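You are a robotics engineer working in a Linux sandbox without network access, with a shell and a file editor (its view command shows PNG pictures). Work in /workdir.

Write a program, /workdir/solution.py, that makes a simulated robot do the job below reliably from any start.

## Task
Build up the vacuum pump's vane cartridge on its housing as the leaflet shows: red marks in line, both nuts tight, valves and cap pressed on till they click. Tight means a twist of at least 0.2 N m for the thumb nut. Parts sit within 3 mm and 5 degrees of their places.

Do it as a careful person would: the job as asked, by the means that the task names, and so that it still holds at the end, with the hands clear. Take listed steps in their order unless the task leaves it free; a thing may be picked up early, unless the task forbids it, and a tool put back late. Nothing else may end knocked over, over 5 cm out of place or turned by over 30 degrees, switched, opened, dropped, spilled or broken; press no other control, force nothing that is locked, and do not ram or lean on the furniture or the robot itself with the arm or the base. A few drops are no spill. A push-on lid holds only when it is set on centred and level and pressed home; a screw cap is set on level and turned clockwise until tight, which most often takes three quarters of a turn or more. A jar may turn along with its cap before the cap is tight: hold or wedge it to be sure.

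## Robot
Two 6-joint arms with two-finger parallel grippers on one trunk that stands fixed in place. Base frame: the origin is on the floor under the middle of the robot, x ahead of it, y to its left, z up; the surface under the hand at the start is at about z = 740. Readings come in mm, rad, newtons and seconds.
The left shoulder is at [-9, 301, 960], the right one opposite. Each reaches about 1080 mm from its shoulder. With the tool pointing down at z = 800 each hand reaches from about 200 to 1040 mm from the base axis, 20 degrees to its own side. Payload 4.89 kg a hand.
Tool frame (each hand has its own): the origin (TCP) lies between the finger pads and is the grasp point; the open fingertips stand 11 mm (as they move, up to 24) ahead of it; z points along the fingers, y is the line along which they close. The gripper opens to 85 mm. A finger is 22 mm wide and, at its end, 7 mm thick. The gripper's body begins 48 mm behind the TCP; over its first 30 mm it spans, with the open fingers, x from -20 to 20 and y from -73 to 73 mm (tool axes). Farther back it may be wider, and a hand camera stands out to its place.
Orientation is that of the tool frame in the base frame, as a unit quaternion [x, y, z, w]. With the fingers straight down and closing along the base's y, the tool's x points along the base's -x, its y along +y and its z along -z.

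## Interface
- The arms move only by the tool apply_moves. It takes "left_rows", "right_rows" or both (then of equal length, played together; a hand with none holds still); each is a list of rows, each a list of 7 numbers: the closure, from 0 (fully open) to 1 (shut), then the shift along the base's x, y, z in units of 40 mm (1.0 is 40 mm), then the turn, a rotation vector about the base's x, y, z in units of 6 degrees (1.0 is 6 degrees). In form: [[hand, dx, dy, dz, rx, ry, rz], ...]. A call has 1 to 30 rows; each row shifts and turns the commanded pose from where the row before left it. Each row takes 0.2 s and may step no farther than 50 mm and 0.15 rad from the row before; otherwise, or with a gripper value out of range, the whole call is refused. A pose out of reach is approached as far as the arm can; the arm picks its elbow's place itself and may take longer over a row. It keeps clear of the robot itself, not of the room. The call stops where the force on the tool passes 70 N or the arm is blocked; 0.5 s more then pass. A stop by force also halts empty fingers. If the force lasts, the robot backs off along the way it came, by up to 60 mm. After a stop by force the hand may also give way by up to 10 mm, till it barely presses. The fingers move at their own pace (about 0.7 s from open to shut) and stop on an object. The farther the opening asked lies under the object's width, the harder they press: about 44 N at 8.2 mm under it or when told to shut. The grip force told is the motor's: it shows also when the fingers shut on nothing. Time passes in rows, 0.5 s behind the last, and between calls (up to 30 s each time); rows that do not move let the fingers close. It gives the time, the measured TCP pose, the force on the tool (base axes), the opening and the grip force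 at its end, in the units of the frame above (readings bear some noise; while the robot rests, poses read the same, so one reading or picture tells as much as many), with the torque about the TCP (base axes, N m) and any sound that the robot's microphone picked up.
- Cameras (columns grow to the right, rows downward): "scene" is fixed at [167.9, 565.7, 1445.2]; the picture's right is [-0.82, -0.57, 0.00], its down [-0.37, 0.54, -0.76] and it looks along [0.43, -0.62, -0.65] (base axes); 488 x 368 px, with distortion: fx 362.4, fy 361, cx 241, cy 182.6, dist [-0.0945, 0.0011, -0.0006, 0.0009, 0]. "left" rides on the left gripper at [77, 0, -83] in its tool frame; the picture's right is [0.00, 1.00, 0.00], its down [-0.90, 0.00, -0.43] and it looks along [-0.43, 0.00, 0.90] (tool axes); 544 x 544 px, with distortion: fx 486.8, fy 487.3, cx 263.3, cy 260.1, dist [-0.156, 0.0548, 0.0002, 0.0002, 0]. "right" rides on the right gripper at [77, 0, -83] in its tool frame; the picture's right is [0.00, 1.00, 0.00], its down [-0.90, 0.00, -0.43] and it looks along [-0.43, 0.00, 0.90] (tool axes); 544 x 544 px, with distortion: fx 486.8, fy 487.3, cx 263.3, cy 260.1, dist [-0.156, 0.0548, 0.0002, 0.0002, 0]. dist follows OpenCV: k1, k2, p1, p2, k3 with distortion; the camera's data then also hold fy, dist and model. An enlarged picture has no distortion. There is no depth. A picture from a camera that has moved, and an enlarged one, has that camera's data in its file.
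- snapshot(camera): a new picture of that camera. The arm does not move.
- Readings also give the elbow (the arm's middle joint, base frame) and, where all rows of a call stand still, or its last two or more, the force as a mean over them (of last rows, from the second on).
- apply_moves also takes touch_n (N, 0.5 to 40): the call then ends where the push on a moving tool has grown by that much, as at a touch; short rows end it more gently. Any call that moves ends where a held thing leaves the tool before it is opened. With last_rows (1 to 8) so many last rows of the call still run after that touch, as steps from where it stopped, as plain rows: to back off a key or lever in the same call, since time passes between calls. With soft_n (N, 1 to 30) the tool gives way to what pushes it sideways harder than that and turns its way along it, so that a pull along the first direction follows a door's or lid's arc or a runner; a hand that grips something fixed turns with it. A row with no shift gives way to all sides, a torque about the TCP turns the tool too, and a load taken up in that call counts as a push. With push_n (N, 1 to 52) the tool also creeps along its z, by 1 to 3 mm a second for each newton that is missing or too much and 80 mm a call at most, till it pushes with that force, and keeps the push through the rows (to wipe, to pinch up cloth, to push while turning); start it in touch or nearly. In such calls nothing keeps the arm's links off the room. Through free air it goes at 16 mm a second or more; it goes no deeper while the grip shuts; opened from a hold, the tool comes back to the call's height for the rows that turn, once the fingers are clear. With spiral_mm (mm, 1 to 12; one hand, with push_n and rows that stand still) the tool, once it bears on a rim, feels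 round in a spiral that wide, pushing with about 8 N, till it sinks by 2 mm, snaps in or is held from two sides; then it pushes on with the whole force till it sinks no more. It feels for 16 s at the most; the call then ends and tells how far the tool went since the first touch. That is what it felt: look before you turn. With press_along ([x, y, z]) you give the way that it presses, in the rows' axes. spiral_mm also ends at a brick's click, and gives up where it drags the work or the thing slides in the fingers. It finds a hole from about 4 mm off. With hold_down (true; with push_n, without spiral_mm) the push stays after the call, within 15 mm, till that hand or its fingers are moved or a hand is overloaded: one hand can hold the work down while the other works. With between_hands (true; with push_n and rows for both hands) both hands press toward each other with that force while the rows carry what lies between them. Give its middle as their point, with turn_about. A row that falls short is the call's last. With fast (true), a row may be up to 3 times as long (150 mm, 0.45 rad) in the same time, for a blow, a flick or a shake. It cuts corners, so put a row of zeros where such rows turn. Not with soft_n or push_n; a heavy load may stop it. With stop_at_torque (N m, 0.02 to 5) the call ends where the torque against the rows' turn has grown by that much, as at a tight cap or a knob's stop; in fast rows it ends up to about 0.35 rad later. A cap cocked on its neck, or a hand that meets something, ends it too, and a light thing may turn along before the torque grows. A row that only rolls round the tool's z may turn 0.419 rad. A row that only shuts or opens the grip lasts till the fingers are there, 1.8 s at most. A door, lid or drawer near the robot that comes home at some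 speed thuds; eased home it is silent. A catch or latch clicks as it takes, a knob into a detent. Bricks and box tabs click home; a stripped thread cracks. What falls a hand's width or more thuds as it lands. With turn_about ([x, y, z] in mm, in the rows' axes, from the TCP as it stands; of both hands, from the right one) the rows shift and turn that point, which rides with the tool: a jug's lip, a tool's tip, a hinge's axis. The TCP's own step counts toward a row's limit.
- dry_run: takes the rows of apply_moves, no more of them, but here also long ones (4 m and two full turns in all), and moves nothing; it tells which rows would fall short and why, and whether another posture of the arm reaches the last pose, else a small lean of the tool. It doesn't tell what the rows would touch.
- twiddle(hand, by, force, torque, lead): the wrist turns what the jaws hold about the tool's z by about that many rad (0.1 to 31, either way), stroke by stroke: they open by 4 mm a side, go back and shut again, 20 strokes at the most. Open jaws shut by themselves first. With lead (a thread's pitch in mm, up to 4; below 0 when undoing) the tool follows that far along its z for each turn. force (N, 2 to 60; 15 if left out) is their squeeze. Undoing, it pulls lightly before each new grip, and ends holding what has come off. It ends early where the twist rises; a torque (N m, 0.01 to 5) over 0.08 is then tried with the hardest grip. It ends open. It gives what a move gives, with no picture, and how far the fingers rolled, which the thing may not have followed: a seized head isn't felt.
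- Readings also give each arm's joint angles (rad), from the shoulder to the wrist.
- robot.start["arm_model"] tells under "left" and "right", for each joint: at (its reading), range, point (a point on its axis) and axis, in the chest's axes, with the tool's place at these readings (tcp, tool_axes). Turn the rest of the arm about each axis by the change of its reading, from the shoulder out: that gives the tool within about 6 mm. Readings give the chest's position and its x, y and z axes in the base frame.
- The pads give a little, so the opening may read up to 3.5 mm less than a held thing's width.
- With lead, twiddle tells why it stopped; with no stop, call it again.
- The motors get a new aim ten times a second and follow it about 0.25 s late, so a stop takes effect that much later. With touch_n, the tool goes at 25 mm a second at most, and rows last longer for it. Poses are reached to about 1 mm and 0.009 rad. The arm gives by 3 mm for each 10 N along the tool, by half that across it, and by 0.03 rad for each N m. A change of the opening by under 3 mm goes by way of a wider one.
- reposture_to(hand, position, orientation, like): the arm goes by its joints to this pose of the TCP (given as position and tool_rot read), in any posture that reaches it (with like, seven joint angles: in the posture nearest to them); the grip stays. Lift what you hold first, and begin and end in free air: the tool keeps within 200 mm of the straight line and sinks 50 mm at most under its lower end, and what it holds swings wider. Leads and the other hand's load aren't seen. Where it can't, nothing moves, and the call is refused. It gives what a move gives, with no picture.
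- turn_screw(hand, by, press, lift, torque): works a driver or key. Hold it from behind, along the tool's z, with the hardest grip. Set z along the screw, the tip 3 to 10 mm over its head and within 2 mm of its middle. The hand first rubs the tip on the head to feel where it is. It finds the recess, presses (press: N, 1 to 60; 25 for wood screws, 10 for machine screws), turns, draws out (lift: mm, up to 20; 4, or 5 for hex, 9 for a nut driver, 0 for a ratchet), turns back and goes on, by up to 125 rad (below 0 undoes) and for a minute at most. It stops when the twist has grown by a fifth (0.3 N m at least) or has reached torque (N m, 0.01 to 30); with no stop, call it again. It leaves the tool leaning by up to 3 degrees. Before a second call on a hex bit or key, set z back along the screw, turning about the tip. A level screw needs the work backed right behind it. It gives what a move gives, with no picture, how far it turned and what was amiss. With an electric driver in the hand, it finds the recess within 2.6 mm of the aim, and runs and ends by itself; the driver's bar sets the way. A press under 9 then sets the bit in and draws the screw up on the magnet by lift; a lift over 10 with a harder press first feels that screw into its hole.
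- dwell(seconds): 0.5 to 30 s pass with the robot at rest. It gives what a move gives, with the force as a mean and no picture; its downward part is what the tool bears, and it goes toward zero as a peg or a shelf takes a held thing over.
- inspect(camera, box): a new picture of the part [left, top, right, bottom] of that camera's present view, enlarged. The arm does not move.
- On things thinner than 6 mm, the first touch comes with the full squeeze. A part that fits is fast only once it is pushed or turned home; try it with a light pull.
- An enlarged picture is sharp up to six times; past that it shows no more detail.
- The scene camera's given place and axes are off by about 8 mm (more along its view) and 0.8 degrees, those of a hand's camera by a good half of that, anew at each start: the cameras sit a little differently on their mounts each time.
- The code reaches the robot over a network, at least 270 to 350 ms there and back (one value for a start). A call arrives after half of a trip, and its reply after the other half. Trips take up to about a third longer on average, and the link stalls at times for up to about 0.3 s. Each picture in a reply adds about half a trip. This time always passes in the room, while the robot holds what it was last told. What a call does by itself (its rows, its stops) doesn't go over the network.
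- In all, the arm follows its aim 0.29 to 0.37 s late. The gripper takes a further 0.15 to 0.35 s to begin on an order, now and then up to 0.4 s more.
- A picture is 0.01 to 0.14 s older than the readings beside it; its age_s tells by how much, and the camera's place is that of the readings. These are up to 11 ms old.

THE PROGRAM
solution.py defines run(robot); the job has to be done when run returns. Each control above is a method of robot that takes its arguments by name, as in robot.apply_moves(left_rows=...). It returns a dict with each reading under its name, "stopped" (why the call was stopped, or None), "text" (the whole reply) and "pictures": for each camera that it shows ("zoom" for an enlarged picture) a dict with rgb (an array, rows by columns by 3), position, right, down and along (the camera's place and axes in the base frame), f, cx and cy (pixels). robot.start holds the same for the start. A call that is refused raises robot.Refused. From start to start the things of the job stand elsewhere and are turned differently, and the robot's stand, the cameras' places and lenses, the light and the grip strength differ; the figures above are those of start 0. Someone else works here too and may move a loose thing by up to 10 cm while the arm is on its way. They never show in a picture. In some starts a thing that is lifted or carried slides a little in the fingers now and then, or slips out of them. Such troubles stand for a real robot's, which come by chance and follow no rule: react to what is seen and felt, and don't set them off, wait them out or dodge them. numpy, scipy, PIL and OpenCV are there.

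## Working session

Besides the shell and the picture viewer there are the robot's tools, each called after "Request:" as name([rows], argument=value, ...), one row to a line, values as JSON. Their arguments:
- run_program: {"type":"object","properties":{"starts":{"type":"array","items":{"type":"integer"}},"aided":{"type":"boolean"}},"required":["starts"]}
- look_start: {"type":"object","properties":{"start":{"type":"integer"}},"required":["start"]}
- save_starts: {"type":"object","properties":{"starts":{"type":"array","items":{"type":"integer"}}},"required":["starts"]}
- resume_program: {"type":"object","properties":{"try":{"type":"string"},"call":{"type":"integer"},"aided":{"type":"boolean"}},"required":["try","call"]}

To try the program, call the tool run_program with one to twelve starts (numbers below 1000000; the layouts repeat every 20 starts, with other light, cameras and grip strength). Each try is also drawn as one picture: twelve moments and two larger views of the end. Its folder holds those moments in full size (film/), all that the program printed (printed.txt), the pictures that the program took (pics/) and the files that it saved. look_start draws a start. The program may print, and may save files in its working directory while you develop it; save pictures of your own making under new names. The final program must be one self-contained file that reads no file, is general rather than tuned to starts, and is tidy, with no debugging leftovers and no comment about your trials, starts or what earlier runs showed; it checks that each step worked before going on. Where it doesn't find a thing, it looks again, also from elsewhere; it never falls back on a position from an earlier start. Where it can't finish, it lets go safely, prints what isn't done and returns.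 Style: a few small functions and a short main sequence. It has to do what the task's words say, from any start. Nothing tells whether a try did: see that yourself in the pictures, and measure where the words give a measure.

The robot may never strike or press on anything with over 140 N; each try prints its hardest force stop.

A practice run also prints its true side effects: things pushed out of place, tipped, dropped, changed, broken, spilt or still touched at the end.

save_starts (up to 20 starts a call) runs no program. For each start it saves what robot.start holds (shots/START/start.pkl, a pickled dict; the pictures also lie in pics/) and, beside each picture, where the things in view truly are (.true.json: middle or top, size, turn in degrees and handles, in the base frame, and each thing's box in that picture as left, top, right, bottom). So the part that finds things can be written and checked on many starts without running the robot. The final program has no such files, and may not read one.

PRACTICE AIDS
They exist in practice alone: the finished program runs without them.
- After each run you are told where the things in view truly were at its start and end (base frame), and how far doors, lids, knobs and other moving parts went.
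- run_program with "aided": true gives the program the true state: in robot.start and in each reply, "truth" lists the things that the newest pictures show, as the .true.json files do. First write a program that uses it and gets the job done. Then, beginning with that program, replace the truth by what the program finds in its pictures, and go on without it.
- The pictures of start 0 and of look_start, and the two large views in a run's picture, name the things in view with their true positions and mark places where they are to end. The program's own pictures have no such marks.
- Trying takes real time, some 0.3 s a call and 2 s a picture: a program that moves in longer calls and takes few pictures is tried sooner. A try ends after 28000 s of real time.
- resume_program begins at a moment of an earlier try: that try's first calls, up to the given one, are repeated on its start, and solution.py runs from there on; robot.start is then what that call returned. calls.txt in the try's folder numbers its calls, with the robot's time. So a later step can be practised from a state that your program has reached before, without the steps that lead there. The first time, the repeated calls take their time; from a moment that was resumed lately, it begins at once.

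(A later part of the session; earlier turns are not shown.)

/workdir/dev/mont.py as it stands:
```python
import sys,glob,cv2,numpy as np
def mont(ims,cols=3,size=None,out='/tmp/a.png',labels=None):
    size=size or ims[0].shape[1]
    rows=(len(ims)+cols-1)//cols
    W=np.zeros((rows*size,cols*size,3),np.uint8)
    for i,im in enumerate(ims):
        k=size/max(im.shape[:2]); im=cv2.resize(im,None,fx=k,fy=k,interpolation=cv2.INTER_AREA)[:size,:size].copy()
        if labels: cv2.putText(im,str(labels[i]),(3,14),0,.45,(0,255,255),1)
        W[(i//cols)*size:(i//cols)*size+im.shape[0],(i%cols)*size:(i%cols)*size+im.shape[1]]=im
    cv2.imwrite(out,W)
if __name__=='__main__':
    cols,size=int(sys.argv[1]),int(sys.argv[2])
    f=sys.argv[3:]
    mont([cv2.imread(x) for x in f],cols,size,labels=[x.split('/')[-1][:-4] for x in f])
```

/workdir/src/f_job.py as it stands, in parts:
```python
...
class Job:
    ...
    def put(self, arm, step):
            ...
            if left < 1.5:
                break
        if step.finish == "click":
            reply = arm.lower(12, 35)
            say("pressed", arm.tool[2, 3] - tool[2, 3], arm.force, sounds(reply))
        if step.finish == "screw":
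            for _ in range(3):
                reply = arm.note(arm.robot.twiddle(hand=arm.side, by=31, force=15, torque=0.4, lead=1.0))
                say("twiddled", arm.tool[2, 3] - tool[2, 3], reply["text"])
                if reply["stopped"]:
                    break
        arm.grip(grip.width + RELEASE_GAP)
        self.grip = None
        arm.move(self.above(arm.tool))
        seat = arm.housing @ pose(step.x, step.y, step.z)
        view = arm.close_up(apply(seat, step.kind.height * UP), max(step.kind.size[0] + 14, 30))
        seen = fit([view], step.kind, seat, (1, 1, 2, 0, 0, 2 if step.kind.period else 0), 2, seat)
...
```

Request:
run_program(starts=[0,16])

```text
start 0: the program ran to its end; ended at 1287 s after 591 calls; force stops 0; side effects: none; picture: runs/010_start0/film.png
truly, at the start (base frame, mm): shaft seal middle [790.0, -172.0, 744.0], turned 15.0 degrees; tall rotor middle [780.0, -56.0, 752.0], turned -8.0 degrees; tall stator middle [534.0, 112.0, 752.0], turned -99.0 degrees; tall vane middle [728.0, -206.0, 764.0], turned -90.0 degrees; tall vane middle [728.0, -242.0, 764.0], turned -90.0 degrees; short rotor middle [660.0, 209.0, 748.0], turned -47.0 degrees; short stator middle [565.0, 302.0, 748.0], turned -32.0 degrees; short vane middle [629.0, -102.0, 748.0], turned -17.0 degrees; short vane middle [653.0, -1.0, 748.0], turned 47.0 degrees; middle plate middle [658.0, 76.0, 745.0], turned 112.0 degrees; end cover middle [544.0, -347.0, 749.0], turned 80.0 degrees; dowel pin middle [764.0, -224.0, 794.0], turned -90.0 degrees; spacer collar middle [575.0, -249.0, 745.0], turned -172.0 degrees; dowel pin middle [764.0, -296.0, 794.0], turned -90.0 degrees; spacer collar middle [508.0, -438.0, 745.0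], turned 32.0 degrees; thumb nut middle [501.0, -75.0, 747.0], turned -77.0 degrees
truly, at the end (base frame, mm): tall stator middle [716.0, -60.0, 792.0], turned -90.0 degrees; tall vane middle [722.0, -171.0, 742.0], turned -90.0 degrees; short rotor middle [603.0, 149.0, 748.0], turned -39.0 degrees; short stator middle [716.0, -60.0, 822.0], turned -90.0 degrees; middle plate middle [716.0, -60.0, 809.0], turned -90.0 degrees; end cover middle [716.0, -60.0, 839.0], turned -90.0 degrees; spacer collar middle [716.0, -96.0, 847.0], turned -162.0 degrees; dowel pin middle [793.0, -73.0, 749.0], turned -64.0 degrees; exhaust valve middle [735.0, -77.0, 848.0], turned -134.0 degrees; thumb nut middle [716.0, -97.0, 859.0], turned 82.0 degrees; exhaust valve middle [735.0, -43.0, 848.0], turned 34.0 degrees; bearing cap middle [716.0, -60.0, 848.0], turned 97.0 degrees; spreader disc middle [576.0, 400.0, 745.0], turned -90.0 degrees; brass strainer middle [576.0, 495.0, 745.0], turned -90.0 degrees; paper cartridge middle [676.0, 400.0, 766.0], turned -90.0 degrees; filter lid middle [676.0, 495.0, 754.0], turned 90.0 degrees
, 1.567, -0.218]
left_elbow: [-56.5, 386.9, 1365.4]
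right_position: [715.7, -96.8, 883.7]
right_tool_rot: [-0.147, 0.989, -0.003, 0.0]
right_wrist_force: [-0.6, -0.5, -0.2]
right_mean force: [-0.29, 0.02, 0.01]
right_wrist_torque: [-0.04, 0.01, -0.06]
right_width: 35.1
right_gripper_force: 0.1
right_joint angles: [0.276, 0.672, 0.0, 1.339, 2.011, 1.578, -0.019]
right_elbow: [313.2, -339.6, 1294.9]
chest position: [0.0, 0.1, 960.0]
chest axes: [[1.0, 0.0, 0.0], [0.0, 1.0, 0.0], [0.0, 0.0, 1.0]]
fingers rolled: 4.189
strokes: 4
stopped: the twist at the wrist rose to the torque asked for 
c506 seated [ 0.5  -1.47  2.8 ] [0. 0. 0.] 0.68 [v51]
c511 pick bearing cap right True [ 625.92 -208.06  739.54] [0.44 0.31 0.  ] 0.63 37.20 [ 0.    0.   29.44] [v52]
c519 gripped 24.40 [-1.08  0.38  0.01] [ 0.3 -0.7  1.1] 
c520 travelled 3.08 65.02 None 24.40 
c529 in hand 24.40 [ 1.48 -0.13 -2.47] [0.16 0.58 0.01] 0.65 [v53]
c529 off by [-0.22 -0.73  0.3 ] [-0.15 -0.06 -0.18] 
c530   ! apply_moves stopped in row 3 (right hand): the force on the tool changed by as much as was asked; the commanded pose now lies on the row's line, as far along as the tool got ['snap'] 
c530 lowered 0.10 [ 1.   1.9 -0.6] True ['snap'] 
c531 pressed -0.00 [-4.7 -1.6 21.3] [] 
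c534 seated [0.44 0.22 1.83] [0. 0. 0.] 0.81 [v54]
c539 pick exhaust valve right True [ 512.1  -146.85  739.54] [0.29 0.04 0.  ] 0.92 27 [ 7.  -0.  30.2] [v55]
c550 gripped 13.50 [-0.27 -0.36 -0.61] [ 0.  -0.4  0.7] 
c551 travelled 1.11 -5.11 None 13.50 
c560 in hand 13.50 [-0.15  0.04 -0.77] [ 0.12  0.37 -0.03] 0.77 [v56]
c560 off by [-0.02 -0.84  0.19] [-0.05 -0.03 -0.05] 
c561 lowered 0.70 [ 0.1 -0.6  4. ] False [] 
c562   ! apply_moves None ['snap'] 
c562 pressed -0.60 [-4.6 -2.5 25.5] ['snap'] 
c565 seated [ 0.14  0.82 -0.02] [0. 0. 0.] 0.98 [v57]
c570 pick exhaust valve right True [ 619.64 -433.46  739.54] [0.06 0.38 0.  ] 0.94 27 [ 6.22 -0.   30.2 ] [v58]
c580 gripped 13.50 [-1.31 -1.13 -0.51] [-1.4 -0.5  1. ] 
c581 travelled 0.79 -0.21 None 13.50 
c585 in hand 13.50 [ 0.33  0.31 -1.25] [-1.57  0.71  0.02] 0.76 [v59]
c585 off by [-0.06 -0.13 -0.3 ] [0.16 0.02 0.21] 
c586   ! apply_moves stopped in row 3 (right hand): the force on the tool changed by as much as was asked; the commanded pose now lies on the row's line, as far along as the tool got ['snap'] 
c586 lowered -0.90 [-0.5  0.9  0.2] True ['snap'] 
c587 pressed -1.00 [-3.7  0.7 23.3] [] 
c590 seated [-0.07  0.47  0.12] [0. 0. 0.] 0.98 [v60]
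c591 cpu 148.26

start 16: the program ran to its end; ended at 1150 s after 639 calls; force stops 0; side effects: none; picture: runs/010_start16/film.png
truly, at the start (base frame, mm): shaft seal middle [596.0, -225.0, 744.0], turned -13.0 degrees; tall rotor middle [776.0, 226.0, 752.0], turned 18.0 degrees; tall stator middle [690.0, -123.0, 752.0], turned -69.0 degrees; tall vane middle [828.0, -206.0, 764.0], turned -90.0 degrees; tall vane middle [828.0, -242.0, 764.0], turned -90.0 degrees; short rotor middle [571.0, 30.0, 748.0], turned -85.0 degrees; short stator middle [660.0, 133.0, 748.0], turned -118.0 degrees; short vane middle [662.0, -222.0, 748.0], turned 155.0 degrees; short vane middle [898.0, -128.0, 748.0], turned 6.0 degrees; middle plate middle [779.0, 65.0, 745.0], turned 77.0 degrees; end cover middle [559.0, -98.0, 749.0], turned -124.0 degrees; dowel pin middle [864.0, -224.0, 794.0], turned -90.0 degrees; spacer collar middle [675.0, -260.0, 745.0], turned -167.0 degrees; dowel pin middle [864.0, -296.0, 794.0], turned -90.0 degrees; spacer collar middle [929.0, -355.0, 745.0], turned 162.0 degrees; thumb nut middle [646.0, 44.0, 747.0], turned 140.0 degrees
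truly, at the end (base frame, mm): tall stator middle [816.0, -60.0, 792.0], turned -90.0 degrees; short stator middle [816.0, -61.0, 822.0], turned -90.0 degrees; middle plate middle [816.0, -60.0, 809.0], turned -90.0 degrees; end cover middle [816.0, -60.0, 848.0], turned -90.0 degrees; dowel pin middle [817.0, -33.0, 851.0], turned 96.0 degrees; spacer collar middle [816.0, -23.0, 852.0], turned 39.0 degrees; spacer collar middle [816.0, -97.0, 859.0], turned 146.0 degrees; thumb nut middle [676.0, 116.0, 747.0], turned -21.0 degrees; exhaust valve middle [836.0, -42.0, 856.0], turned 162.0 degrees; thumb nut middle [816.0, -23.0, 865.0], turned 118.0 degrees; exhaust valve middle [835.0, -76.0, 858.0], turned 112.0 degrees; bearing cap middle [816.0, -58.0, 858.0], turned 61.0 degrees; spreader disc middle [676.0, 400.0, 745.0], turned -90.0 degrees; brass strainer middle [676.0, 495.0, 745.0], turned -90.0 degrees
450.3, 374.7, 1081.0]
left_tool_rot: [0.0, 1.0, -0.001, -0.001]
left_wrist_force: [-0.4, 0.2, -0.6]
left_mean force: [-0.04, 0.09, 0.06]
left_wrist_torque: [0.03, 0.02, -0.03]
left_width: 62.8
left_gripper_force: 0.1
left_joint angles: [-0.234, -0.284, 0.0, 1.97, 1.682, 1.569, -0.234]
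left_elbow: [-57.1, 383.7, 1368.6]
right_position: [815.5, -96.9, 904.4]
right_tool_rot: [-0.34, 0.941, 0.005, 0.005]
right_wrist_force: [0.3, 0.2, 0.7]
right_mean force: [-0.17, -0.04, 0.18]
right_wrist_torque: [-0.04, -0.03, -0.01]
right_width: 0.0
right_gripper_force: 18.3
right_joint angles: [0.237, 0.874, 0.0, 0.92, 1.801, 1.56, -0.456]
right_elbow: [374.4, -337.5, 1233.2]
chest position: [-0.0, -0.0, 960.0]
chest axes: [[1.0, 0.0, 0.0], [0.0, 1.0, 0.0], [0.0, 0.0, 1.0]]
fingers rolled: 15.184
strokes: 6
stopped: the grip shut on nothing 
c547 seated [ 0.54 -0.18 -1.49] [0. 0. 0.] 0.24 [v51]
c552 pick bearing cap right True [ 541.59 -285.68  740.02] [ 0.49 -0.12  0.  ] 0.63 37.20 [ 0.    0.   29.44] [v52]
c563 gripped 23.90 [-0.88  0.42 -1.16] [ 0.6 -0.9  0.6] 
c564 travelled 4.21 69.89 None 23.90 
c573 in hand 23.90 [ 0.84  0.06 -2.11] [-0.27  0.18 -0.2 ] 0.74 [v53]
c573 off by [-0.29  1.07  4.6 ] [0.06 0.22 0.  ] 
c574 lowered 14.40 [-1.5 -0.5  6.1] True [] 
c575 lowered 14.60 [ 0.4 -0.1  1.9] True [] 
c576 pressed 14.20 [-2.6  0.8 24. ] [] 
c578   ! apply_moves None ['thud'] 
c579 seated [-0.67 -0.08 -1.53] [0. 0. 0.] 0.32 [v54]
c584 pick exhaust valve right True [ 606.91 -413.99  740.02] [0.35 0.1  0.  ] 0.97 27 [ 7.   0.  30.2] [v55]
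c590 gripped 13.30 [-0.72 -0.88  0.29] [-0.6  0.3  0.2] 
c591 travelled 0.73 -5.29 None 13.30 
c600 in hand 13.30 [ 0.26  0.07 -0.72] [-0.29  0.57  0.01] 0.82 [v56]
c600 off by [0.09 0.32 2.1 ] [-0.22 -0.01 -0.1 ] 
c601 lowered 8.20 [0.7 1.  2.6] True [] 
c602 lowered 7.40 [0.3 0.3 2.4] True [] 
c603 pressed 6.20 [ 1.4  1.2 20.3] [] 
c606 seated [-1.29 -0.47 -0.4 ] [0. 0. 0.] 0.46 [v57]
c611 pick exhaust valve right True [ 859.71 -397.14  740.02] [0.36 0.35 0.  ] 0.97 27 [ 7.   0.  30.2] [v58]
c622 gripped 13.50 [-2.09  0.09  0.05] [-0.9  0.   1.5] 
c623 travelled -0.56 4.60 None 13.50 
c631   ! apply_moves None ['snap'] 
c632 in hand 13.50 [ 0.22  0.07 -0.32] [ 0.6   0.8  -0.16] 0.83 [v59]
c632 off by [0.07 0.56 0.11] [ 0.07  0.08 -0.13] 
c633 lowered 10.30 [ 0.1  1.  -0.7] True [] 
c634 lowered 10.00 [-0.6  2.2  1. ] True [] 
c635 pressed 9.40 [ 0.8  3.2 18.4] [] 
c638 seated [-0.63 -0.18  0.29] [0. 0. 0.] 0.44 [v60]
c639 cpu 158.71
```

```bash
cd /workdir; sed -i 's/say("twiddled", arm.tool\[2, 3\] - tool\[2, 3\], reply\["text"\])/say("twiddled", arm.tool[2, 3] - tool[2, 3], reply["stopped"], reply.get("fingers rolled"), sounds(reply))/' src/f_job.py; grep '^c[0-9]' runs/010_start0/printed.txt | grep -v "as much as was asked" | cut -c1-135 | head -112 | sed 's/  */ /g'
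```

```text
c32 right housing [715.88 -59.96 779.54] -90.04 0.73 
c58 left housing [715.93 -60.11 780.17] -90.01 0.78 
c64 pick shaft seal right True [ 790.29 -171.88 739.54] [0.3 0.37 0. ] 0.88 35 [ 0. 0. 27.54] [v1]
c70 gripped 21.10 [-0.09 0.58 -0.88] [0.2 0.9 0.1] 
c71 travelled -0.01 39.86 None 21.10 
c80 in hand 21.10 [-0.21 0.08 -1.42] [-1.47 -0.67 0.05] 0.71 [v2]
c80 off by [ 0.52 -0.02 -1.2 ] [-0.12 -0.32 0.01] 
c81 lowered 0.30 [-0.4 -0.6 0.7] False [] 
c84 seated [ 0.5 -0.34 0.45] [0. 0. 0.] 0.49 [v3]
c89 pick tall rotor right True [779.42 -56.44 739.54] [ 0.23 -0.13 0. ] 0.62 48.40 [ 0. -0. 35.93] [v4]
c99 gripped 35.80 [ 0.04 -1.48 -0.07] [ 0.2 -0.9 0.4] 
c100 travelled 6.00 105.14 None 35.80 
c109 in hand 35.80 [ 0.08 0.14 -0.96] [-0.16 -0.09 -0.53] 0.82 [v5]
c109 off by [ 0.72 0.01 -0.4 ] [0.27 0.05 0.14] 
c110 lowered -0.20 [-0.5 -0.6 3.4] False [] 
c113 seated [ 0.47 0.36 -0.21] [0. 0. 0.76] 0.64 [v6]
c119 pick tall stator left True [533.24 111.94 739.54] [-0.08 -0.73 0. ] 0.46 71.00 [ 0. 0. 31.68] [v7]
c125 gripped 58.00 [0.2 0.2 0.38] [-1.2 -0.1 3. ] 
c126 travelled 6.00 -90.01 None 58.00 
c130 in hand 58.00 [-0.91 0.41 1.81] [ 0.36 -3.88 -1.03] 0.32 [v8]
c130 off by [ 0.33 -0.12 -0.03] [-0.24 0.08 -0.15] 
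c131 lowered 4.37 [ 2. -3.5 -6.4] True [] 
c132 lowered 4.37 [ 2.7 -3.9 -5.7] True [] 
c135 seated [-0.56 -0.41 0.52] [ 0. 0. -0.09] 0.69 [v9]
c141 pick tall vane right True [ 728.02 -206.06 751.54] [-0.13 0.29 0. ] 0.83 16.90 [ 4. -0. 41.61] [v10]
c152 gripped 4.30 [-0.14 0.68 -0.44] [-1. 0.4 -0.5] 
c153 travelled 0.03 89.96 None 4.30 
c162 in hand 4.30 [-0.99 -1.02 -1.47] [ 0.32 -5.32 -0.74] 0.78 [v11]
c162 off by [ 0.45 -0.36 -0.11] [-0.08 0.08 0.04] 
c163 lowered 0.09 [1.2 0.3 0.4] False [] 
c166 seated [ 0.27 0.98 -0.58] [0. 0. 5.33] 0.36 [v12]
c171 pick tall vane right True [ 728. -242.06 751.54] [-0.05 0.1 0. ] 0.79 16.90 [-4. -0. 41.61] [v13]
c181 gripped 3.90 [-0.08 0.92 0.15] [-0.4 -0.2 0.8] 
c182 ! apply_moves stopped in row 11 (right hand): the held thing left the tool; the commanded pose is now the measured one ['thud'] 
c182 travelled 0.63 89.96 stopped in row 11 (right hand): the held thing left the tool; the commanded pose is now the measured one 0.10
c191 in hand 0.10 [ 0.01 -0.4 -0.98] [-0.15 -2.76 -0.64] 0.53 [v14]
c191 off by [ 0.03 -0.35 0.8 ] [ 0.16 -0. 0.04] 
c192 lowered -1.01 [0.5 0.2 1.5] False [] 
c195 seated [ 0.38 0.84 -0.4 ] [ 0. 0. -2.29] 0.35 [v15]
c200 pick middle plate right True [658.37 76.35 739.54] [-0.32 0.21 0. ] 0.83 71.00 [ 0. 0. 21.68] [v16]
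c204 gripped 58.10 [-1.29 0.4 1.29] [-0.5 -0.6 1.5] 
c206 travelled 2.66 -90.04 None 58.10 
c214 in hand 58.10 [ 0.37 -0.08 -0.52] [-0.04 0.37 0.04] 0.77 [v17]
c214 off by [ 0.05 -0.2 -0.11] [-0.16 0.16 -0.28] 
c215 lowered 37.49 [-0.9 0.9 -3.8] True [] 
c216 lowered 1.49 [-0.6 -0.2 2.6] False [] 
c219 seated [0.27 0.4 0.77] [ 0. 0. -0.36] 0.66 [v18]
c225 pick short rotor left True [659.56 209. 739.54] [1.67 4.16 0. ] 0.00 48.40 [ 0. -0. 27.93] [v19]
c233 gripped 25.30 [-0.92 0.66 -0.37] [ 0.1 0.1 -0.3] 
c234 travelled 4.92 -45.10 None 25.30 
c238 in hand 25.30 [-5.7 0.08 7.21] [-0.03 -0.39 0.42] 0.20 [v20]
c238 off by [-0.05 0.23 0.87] [ 0.18 0.08 -0.08] 
c239 lowered -0.13 [-0.2 0.1 0.3] False [] 
c242 seated [1.07 0.14 1.78] [0. 0. 1.32] 0.11 [v21]
c247 pick short stator left True [565.28 301.33 739.54] [ 0.6 -0.33 0. ] 0.54 71.00 [ 0. 0. 23.68] [v22]
c258 gripped 57.80 [-0.16 0.54 -0.72] [-0.7 -0.6 0.1] 
c259 travelled 3.91 -90.01 None 57.80 
c268 in hand 57.80 [ 0.78 -0.1 -1.49] [0.3 0.12 0.06] 0.81 [v23]
c268 off by [-0.36 0.52 -0.03] [ 0.16 -0.16 0.01] 
c269 lowered 27.67 [ 0.3 -0.4 -1.8] True [] 
c270 lowered 27.67 [-0.5 0.7 -2.3] True [] 
c273 seated [-0.98 0.77 0.67] [0. 0. 1.06] 0.09 [v24]
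c279 pick short vane right True [ 628.85 -102.21 739.54] [0.22 0.29 0. ] 0.87 16.90 [ 3. -0. 33.61] [v25]
c290 gripped 4.20 [ 0.44 -0.46 -0.05] [-0.1 -0.8 -0.7] 
c291 travelled 0.42 89.96 None 4.20 
c300 in hand 4.20 [-7.03 0.85 9.88] [ 1.36 -0.58 -2.33] 0.57 [v26]
c300 off by [ 1.11 -0.88 1.31] [-0.16 0. 0.04] 
c301 lowered 0.10 [0.3 0.2 0.4] False [] 
c304 seated [ 1.16 0.34 -0.43] [0. 0. 0.51] 0.68 [v27]
c309 pick short vane right False [652.55 -1.13 739.54] [ 0.73 -0.05 0. ] 0.80 25.50 [-6. 0. 33.8] [v28]
c319 gripped 12.60 [0.59 0.52 0.47] [ 0.9 -0.5 0.5] 
c320 travelled -3.41 -0.04 None 12.60 
c324 in hand 12.60 [-0.79 0.19 -0.16] [ 0.05 -3.74 -0.15] 0.70 [v29]
c324 off by [ 0.03 0.08 -0.45] [-0.11 0.34 -0.07] 
c325 lowered 5.18 [ 0.6 -0.9 0.1] True [] 
c326 lowered 5.08 [-3.2 -5.5 9.8] False [] 
c329 seated [ 1.1 0.36 -0.09] [ 0. 0. -4.94] 0.17 [v30]
c334 pick end cover right True [ 543.85 -347.11 739.54] [0.05 0.43 0. ] 0.70 71.00 [ 0. 0. 21.68] [v31]
c342 gripped 58.00 [-0.31 -0.28 -0.02] [-1.9 0.4 4.1] 
c343 travelled 1.35 -90.04 None 58.00 
c347 in hand 58.00 [ 0.26 0.01 -0.46] [-0.01 0.15 0.29] 0.75 [v32]
c347 off by [-0.19 -0.13 -0.1 ] [ 0.08 -0.24 0.12] 
c348 lowered 12.50 [ 0.3 -0.8 -2.9] True [] 
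c349 lowered 0.10 [ 0.2 -0.2 3.1] False [] 
c352 seated [-0.14 0.08 0.74] [ 0. 0. -0.26] 0.72 [v33]
c357 pick dowel pin right True [ 764.01 -224.09 751.94] [-0.19 -0.02 0. ] 0.46 18.00 [ 0. -0. 98.05] [v34]
c363 gripped 4.70 [0.68 0.7 0.11] [0.9 0.6 0. ] 
c364 travelled 2.02 19.65 None 4.70 
c368 in hand 4.70 [ 0.21 0.44 -0.08] [-0.57 0.07 -0.01] 0.60 [v35]
c368 off by [0.2 0.27 0.3 ] [-0.16 0.14 -0.2 ] 
c369 lowered -1.60 [0.4 0.7 0.3] True [] 
c372 seated [0.03 0.48 0.51] [0. 0. 0.] 0.14 [v36]
c377 pick dowel pin right True [ 763.96 -296.09 751.94] [ 0.51 -0.1 0. ] 0.45 18.00 [ 0. -0. 98.05] [v37]
c383 gripped 4.90 [0.43 0.51 1.41] [-0.1 0.5 -0.9] 
c384 travelled 3.32 9.88 None 4.90 
c392 in hand 4.90 [0.91 0.31 1.15] [-0.37 1.18 -0.01] 0.70 [v38]
c392 off by [ 0. 0.33 -0.1 ] [-0.09 -0.03 -0.01] 
c393 lowered 72.30 [-0.2 -0.2 0.7] True [] 
c394 lowered 72.30 [ 0.6 -0.6 0.8] True [] 
c395 ! apply_moves None ['thud'] 
c397 seated [-0.19 -0.36 -0.01] [0. 0. 0.] 0.11 [v39]
c402 pick spacer collar right True [ 508.07 -438.07 739.54] [0.32 0.37 0. ] 0.76 29 [ 0. -0. 27.18] [v40]
c413 gripped 15.70 [ 0.44 -2.09 0.47] [-0.3 -0.2 0.2] 
c414 travelled 3.45 25.14 None 14.90 
c423 in hand 14.90 [-1.06 0.08 1.14] [ 1.14 0.54 -0.03] 0.65 [v41]
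c423 off by [-0.04 -0.05 0.4 ] [ 0.24 0.18 -0.07] 
c424 lowered -0.10 [ 0.1 -0.8 3.3] False [] 
c427 seated [-0.36 1.17 -0.74] [0. 0. 0.] 0.60 [v42]
c432 pick spacer collar right True [ 574.24 -249.35 739.54] [0.8 0.22 0. ] 0.76 29 [ 0. 0. 27.18] [v43]
c438 gripped 16.00 [-0.05 -0.44 -0.23] [-0.4 0. -0.5] 
c439 travelled 2.67 9.96 None 16.00 
c445 in hand 16.00 [-0.78 0.08 1.25] [-0.11 -0.72 0.04] 0.70 [v44]
```

```bash
cd /workdir/runs/010_start0; python3 ../../dev/mont.py 8 200 v0[0-3]*.jpg v04[0-8].jpg; grep '^c[0-9]' printed.txt | grep -v "as much as was asked" | cut -c1-150 | sed -n 113,132p | sed 's/  */ /g'; grep -A3 "^c4[5-9].*twiddled" printed.txt | cut -c1-300 | head -12; grep "^fingers\|^strokes\|^stopped" printed.txt
```

```text
c445 off by [-0.16 -0.24 -1.5 ] [-0.2 -0.15 -0.09] 
c446 lowered 0.20 [ 0.2 -0.6 -0.2] True [] 
c449 seated [-0.48 0.49 -0.89] [0. 0. 0.] 0.66 [v45]
c454 pick thumb nut right True [501.16 -75.13 739.54] [0.3 0.36 0. ] 0.59 37.40 [ 0. 0. 30.93] [v46]
c460 gripped 23.20 [-0.7 -0.35 0.32] [0.6 0.3 0.8] 
c461 travelled 6.00 20.22 None 23.20 
c465 in hand 23.20 [-3.33 0.34 2.52] [-0.6 -4.97 -0.2 ] 0.59 [v47]
c465 off by [ 0.2 -0.17 0.5 ] [-0.11 -0.14 -0.08] 
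c466 lowered 5.80 [-0.2 0.1 0.3] True [] 
c467 lowered 5.80 [0.6 0. 0.8] True [] 
c468 twiddled 2.40 t: 843.3
c469 twiddled 0.00 t: 907.0
c470 ! twiddle the twist at the wrist rose to the torque asked for [] 
c470 twiddled -0.50 t: 943.1
c473 seated [ 0.95 -1.72 3.02] [0. 0. 0.] 0.76 [v48]
c478 pick thumb nut right True [ 770.07 -391.61 739.54] [ 0.2 -0.39 0. ] 0.56 37.40 [ 0. 0. 30.93] [v49]
c488 gripped 23.00 [ 0.05 -0.52 0.12] [ 0.4 0.2 -0.7] 
c489 travelled 5.11 14.78 None 23.00 
c498 in hand 23.00 [-3.17 0.26 3.32] [-0.46 -2.22 0.05] 0.67 [v50]
c498 off by [-0.28 -0.64 0.2 ] [-0.01 -0.12 0.28] 
c468 twiddled 2.40 t: 843.3
left_position: [450.8, 368.2, 1079.1]
left_tool_rot: [0.0, 1.0, -0.002, -0.001]
left_wrist_force: [-0.4, -0.5, -0.8]
--
c469 twiddled 0.00 t: 907.0
left_position: [450.8, 368.2, 1079.1]
left_tool_rot: [0.0, 1.0, -0.002, -0.001]
left_wrist_force: [-0.5, -0.6, 0.1]
--
c470 twiddled -0.50 t: 943.1
left_position: [450.8, 368.2, 1079.1]
fingers rolled: 18.326
strokes: 7 
fingers rolled: 15.708
strokes: 6 
fingers rolled: 4.189
strokes: 4
stopped: the twist at the wrist rose to the torque asked for 
fingers rolled: 18.326
strokes: 7 
fingers rolled: 15.708
strokes: 6 
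fingers rolled: 4.189
strokes: 4
stopped: the twist at the wrist rose to the torque asked for 
```

View /tmp/a.png

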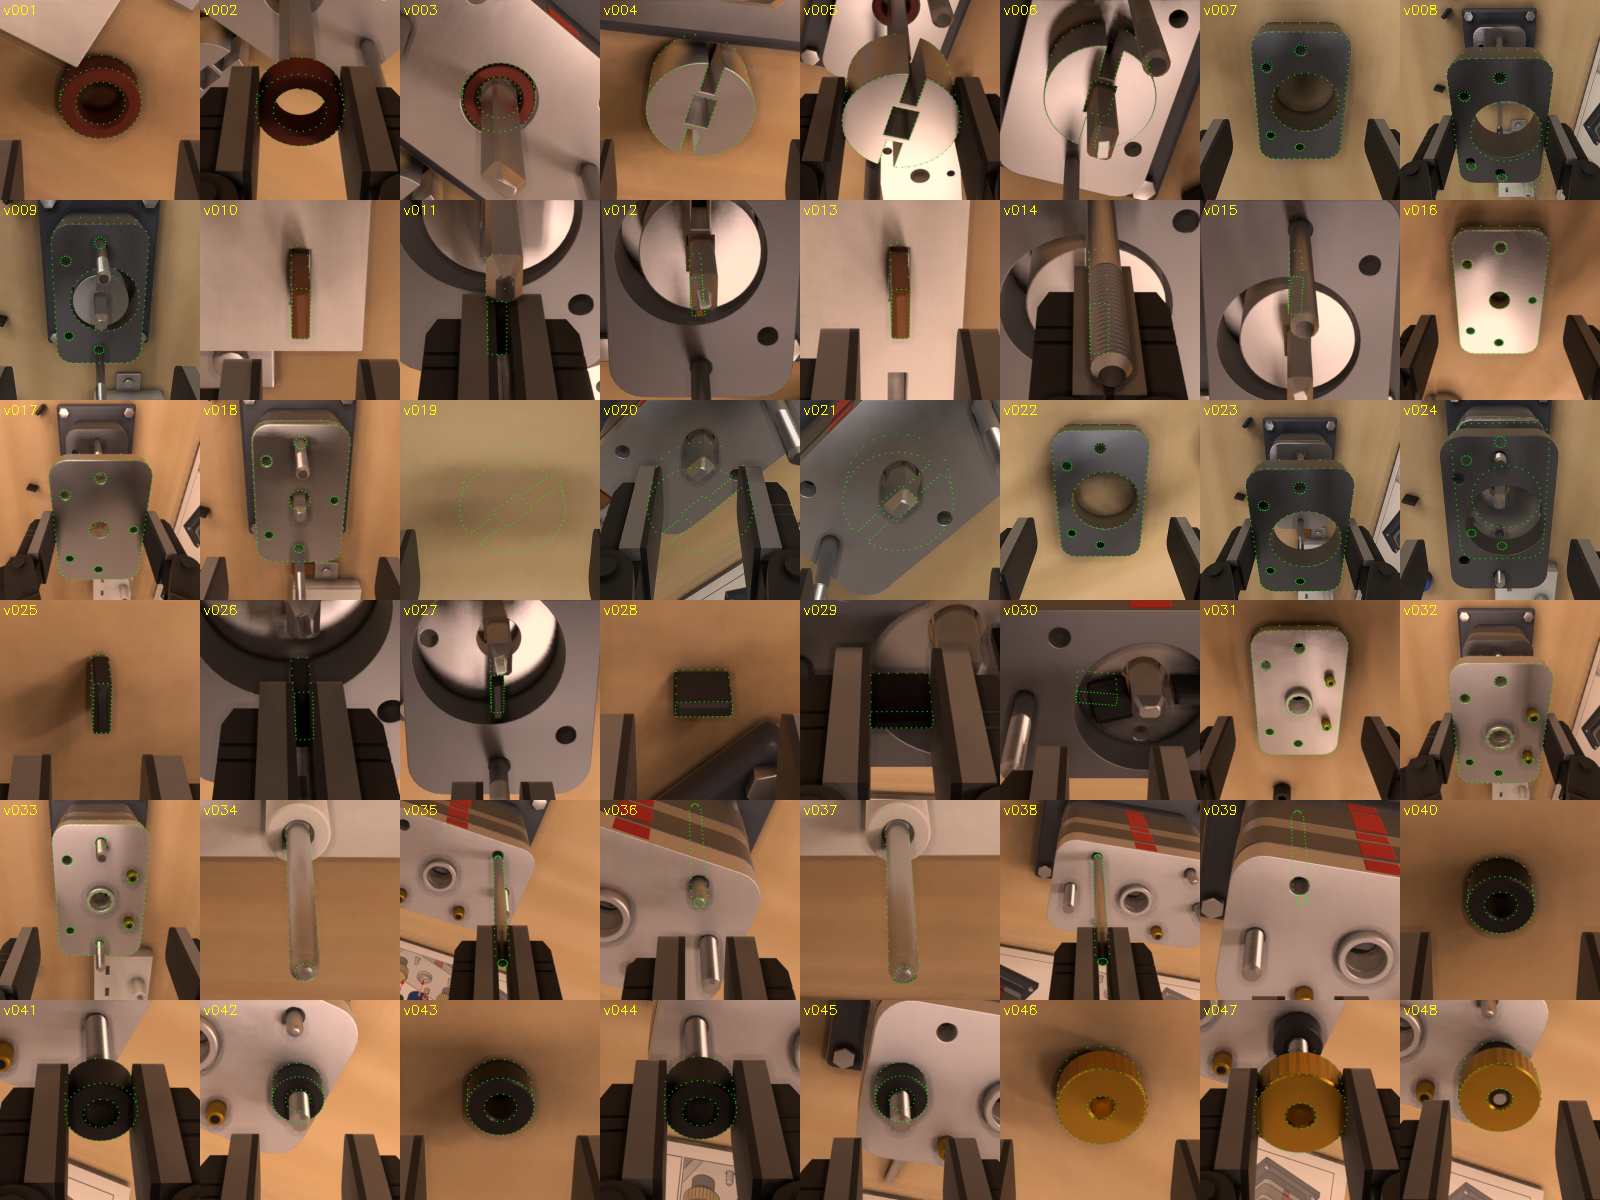

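```bash
cd /workdir/runs/010_start16; grep '^c[0-9]' printed.txt | grep -v "as much as was asked" | grep -v "off by\|gripped" | cut -c1-120 | sed 's/  */ /g; s/right True//; s/left True/L/' | awk '/pick/{printf "\n"} {$1=""; printf "%s;",$0}' | sed 's/\[[0-9. -]* 7[345][0-9.]*\]//; s/travelled [0-9.-]* [0-9.-]* None//g' | cut -c1-420| head -20; python3 ../../dev/mont.py 8 200 v0[0-3]*.jpg v04[0-8].jpg; ls -la --time-style=full-iso calls.txt ../010_start0/calls.txt /workdir/solution.py
```

```text
 right housing [816.13 -59.95 780.02] -90.23 0.72; left housing [816.14 -60.02 779.03] -89.82 0.77;
 pick shaft seal  [0.37 0.03 0. ] 0.90 35 [ 0. 0. 27.54] [v1];  21.00; in hand 21.00 [ 0.14 0.03 -0.75] [-0.22 -0.02 0.1 ] 0.72 [v2]; lowered 1.90 [-1. 0.7 5.2] False []; lowered 1.60 [-1.6 0.8 6.3] False []; seated [ 2.56 -2.6 9.86] [0. 0. 0.] 0.40 [v3];
 pick tall rotor L  [0.16 0.35 0. ] 0.84 48.40 [ 0. -0. 35.93] [v4];  35.90; in hand 35.90 [-0.28 0.09 0.43] [0.1 0.29 0.23] 0.87 [v5]; lowered 8.99 [-0.3 0.1 0. ] True []; lowered 0.79 [-0.5 -0.1 4.6] False []; seated [1.11 0.15 1.83] [ 0. 0. -0.08] 0.77 [v6];
 pick tall stator  [ 0.18 -0.3 0. ] 0.78 71.00 [ 0. 0. 31.68] [v7];  57.90; in hand 57.90 [ 0.23 -0.05 -0.43] [0.15 0.07 0.11] 0.80 [v8]; lowered -0.10 [-0.6 -0.4 -3.3] True []; seated [ 0.06 -0.51 0.05] [ 0. 0. -0.19] 0.68 [v9];
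 pick tall vane  [0.48 0.93 0. ] 0.79 16.90 [ 4. -0. 41.61] [v10];  3.90; in hand 3.90 [-3.63 0.31 9.33] [0.05 1.67 0.12] 0.55 [v11]; lowered -0.48 [-0.5 0.2 0.9] False []; seated [-0.83 -0.12 1.47] [0. 0. 3.07] 0.44 [v12];
 pick tall vane  [0.86 1.27 0. ] 0.81 16.90 [-4. -0. 41.61] [v13];  4.20; in hand 4.20 [-1.48 -0.94 0.17] [-0.3 -3.01 0.63] 0.46 [v14]; lowered 0.20 [ 0. -0.1 -0.2] False []; seated [ 0.58 -1.4 -0.12] [ 0. 0. -3.64] 0.17 [v15];
 pick middle plate  [0.28 0.66 0. ] 0.82 71.00 [ 0. 0. 21.68] [v16];  57.80; in hand 57.80 [ 0.52 -0.12 -0.52] [0.32 0.35 0.13] 0.78 [v17]; lowered -0.01 [-0.7 -0.5 -3.4] True []; seated [-0.05 0.4 0.38] [ 0. 0. -0.26] 0.71 [v18];
 pick short rotor  [0.28 0.59 0. ] 0.74 48.40 [ 0. 0. 27.93] [v19];  35.00; in hand 35.00 [ 0.48 0.05 -0.71] [0.14 0.45 0.31] 0.79 [v20]; lowered 0.10 [ 2.2 -0.4 3.3] False []; seated [ 0.25 -0.89 1.3 ] [ 0. 0. -0.28] 0.81 [v21];
 pick short stator L  [-0.35 0.09 0. ] 0.66 71.00 [ 0. -0. 23.68] [v22];  58.00; in hand 58.00 [-0.54 0.07 0.36] [-0.31 0.18 -0.13] 0.76 [v23]; lowered 29.49 [-0.7 0.2 -2.1] True []; lowered 29.49 [ 0.4 -0.8 -1.1] True []; seated [-1.87 -0. -5.01] [0. 0. 0.24] 0.12 [v24];
 pick short vane  [ 0.2 -0.18 0. ] 0.87 16.90 [ 3. -0. 33.61] [v25];  3.70; in hand 3.70 [-3.28 0.09 4.48] [ 0.21 -2.88 -0.9 ] 0.56 [v26]; lowered -0.09 [-0.7 2.5 0.4] False []; seated [ 0.92 -0.08 1.37] [ 0. 0. -6.05] 0.42 [v27];
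 pick short vane  [0.28 0.37 0. ] 0.86 16.90 [ 3. 0. 33.61] [v28];  4.00; in hand 4.00 [-5.99 0.07 10.94] [0.02 1.4 0.17] 0.67 [v29]; lowered 7.89 [-0.2 -0.4 1.7] True []; lowered 7.69 [ 0.7 -1.4 12.5] False []; seated [-0.98 -0.52 0.31] [0. 0. 0.77] 0.60 [v30];
 pick end cover  [0.12 0.39 0. ] 0.75 71.00 [ 0. -0. 21.68] [v31];  58.20; in hand 58.20 [ 0.2 -0.03 -0.32] [-0.26 0.17 0.2 ] 0.76 [v32]; lowered 12.11 [-0.2 0.1 -1. ] True []; lowered 11.31 [-1.7 0.9 1.1] True []; seated [0.63 0.5 4.51] [0. 0. 0.21] 0.26 [v33];
 pick dowel pin  [1.41 1.05 0. ] 0.41 18.00 [ 0. -0. 98.05] [v34];  4.80; in hand 5.20 [ 3.16 -1.79 -0.32] [ 1.01 2. -0.06] 0.56 [v35]; lowered 45.80 [-0.2 -2. -0.2] True []; lowered 40.90 [0.5 0.1 0.9] True []; seated [0.11 0.48 1.07] [0. 0. 0.] 0.19 [v36];
 pick dowel pin  [1.32 0.86 0. ] 0.40 18.00 [ 0. -0. 98.05] [v37];  5.10; in hand 4.80 [-0.64 -0.28 0.86] [-0.08 0.07 -0. ] 0.62 [v38]; lowered 8.49 [-0.6 -0.2 1.5] True []; lowered 8.19 [-0.4 0.8 1.5] True []; seated [0.34 0.4 0.77] [0. 0. 0.] 0.14 [v39];
 pick spacer collar  [0.27 0.09 0. ] 0.79 29 [ 0. 0. 27.18] [v40];  15.60; in hand 15.60 [-1.18 0.04 1.24] [ 0.42 -0.03 0. ] 0.68 [v41]; lowered 10.70 [-0.4 1. 0.6] True []; lowered 6.80 [-0.7 -0.3 13. ] False []; seated [0.5 0.56 1.37] [0. 0. 0.] 0.37 [v42];
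 pick spacer collar  [0.55 0.16 0. ] 0.78 29 [ 0. 0. 27.18] [v43];  15.10; in hand 15.10 [-0.92 0.03 1.11] [-0.22 -0.26 0.01] 0.73 [v44]; lowered 12.30 [-0.1 0.3 -0.1] True []; lowered 7.70 [0.2 0.7 1.3] True []; seated [-0.37 0.9 1.74] [0. 0. 0.] 0.39 [v45];
 pick thumb nut  [ 0.21 -0.17 0. ] 0.60 37.40 [ 0. 0. 30.93] [v46];  23.10; in hand 23.10 [-2.23 -0.01 1.74] [ 0.25 -3.4 0.11] 0.64 [v47]; lowered 11.20 [-0.2 -0.4 0.6] True []; lowered 9.70 [ 0. -0.2 -0.2] True []; ! twiddle the grip shut on nothing []; twiddled 13.90 t: 895.5; seated [ 1.16 -1.12 8.27] [0. 0. 0.] 0.79 [v48];
 pick thumb nut  [0.55 0.26 0. ] 0.66 37.40 [ 0. 0. 30.93] [v49];  23.60; in hand 23.60 [-3.25 -0.13 3.26] [ 0.42 -4.01 0.06] 0.64 [v50]; lowered 14.10 [ 0.4 -0.2 0.4] True []; lowered 11.80 [ 0.4 -0.2 -1.2] True []; ! twiddle the grip shut on nothing []; twiddled 21.00 t: 998.6; seated [ 0.54 -0.18 -1.49] [0. 0. 0.] 0.24 [v51];
 pick bearing cap  [ 0.49 -0.12 0. ] 0.63 37.20 [ 0. 0. 29.44] [v52];  23.90; in hand 23.90 [ 0.84 0.06 -2.11] [-0.27 0.18 -0.2 ] 0.74 [v53]; lowered 14.40 [-1.5 -0.5 6.1] True []; lowered 14.60 [ 0.4 -0.1 1.9] True []; pressed 14.20 [-2.6 0.8 24. ] []; ! apply_moves None ['thud']; seated [-0.67 -0.08 -1.53] [0. 0. 0.] 0.32 [v54];
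 pick exhaust valve  [0.35 0.1 0. ] 0.97 27 [ 7. 0. 30.2] [v55];  13.30; in hand 13.30 [ 0.26 0.07 -0.72] [-0.29 0.57 0.01] 0.82 [v56]; lowered 8.20 [0.7 1. 2.6] True []; lowered 7.40 [0.3 0.3 2.4] True []; pressed 6.20 [ 1.4 1.2 20.3] []; seated [-1.29 -0.47 -0.4 ] [0. 0. 0.] 0.46 [v57];
-rw-r--r-- 1 agent agent 12639 1970-01-01 00:00:00.000000000 +0000 ../010_start0/calls.txt
-rw-r--r-- 1 agent agent 57703 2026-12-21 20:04:55.990502042 +0000 /workdir/solution.py
-rw-r--r-- 1 agent agent 13697 1970-01-01 00:00:00.000000000 +0000 calls.txt
```

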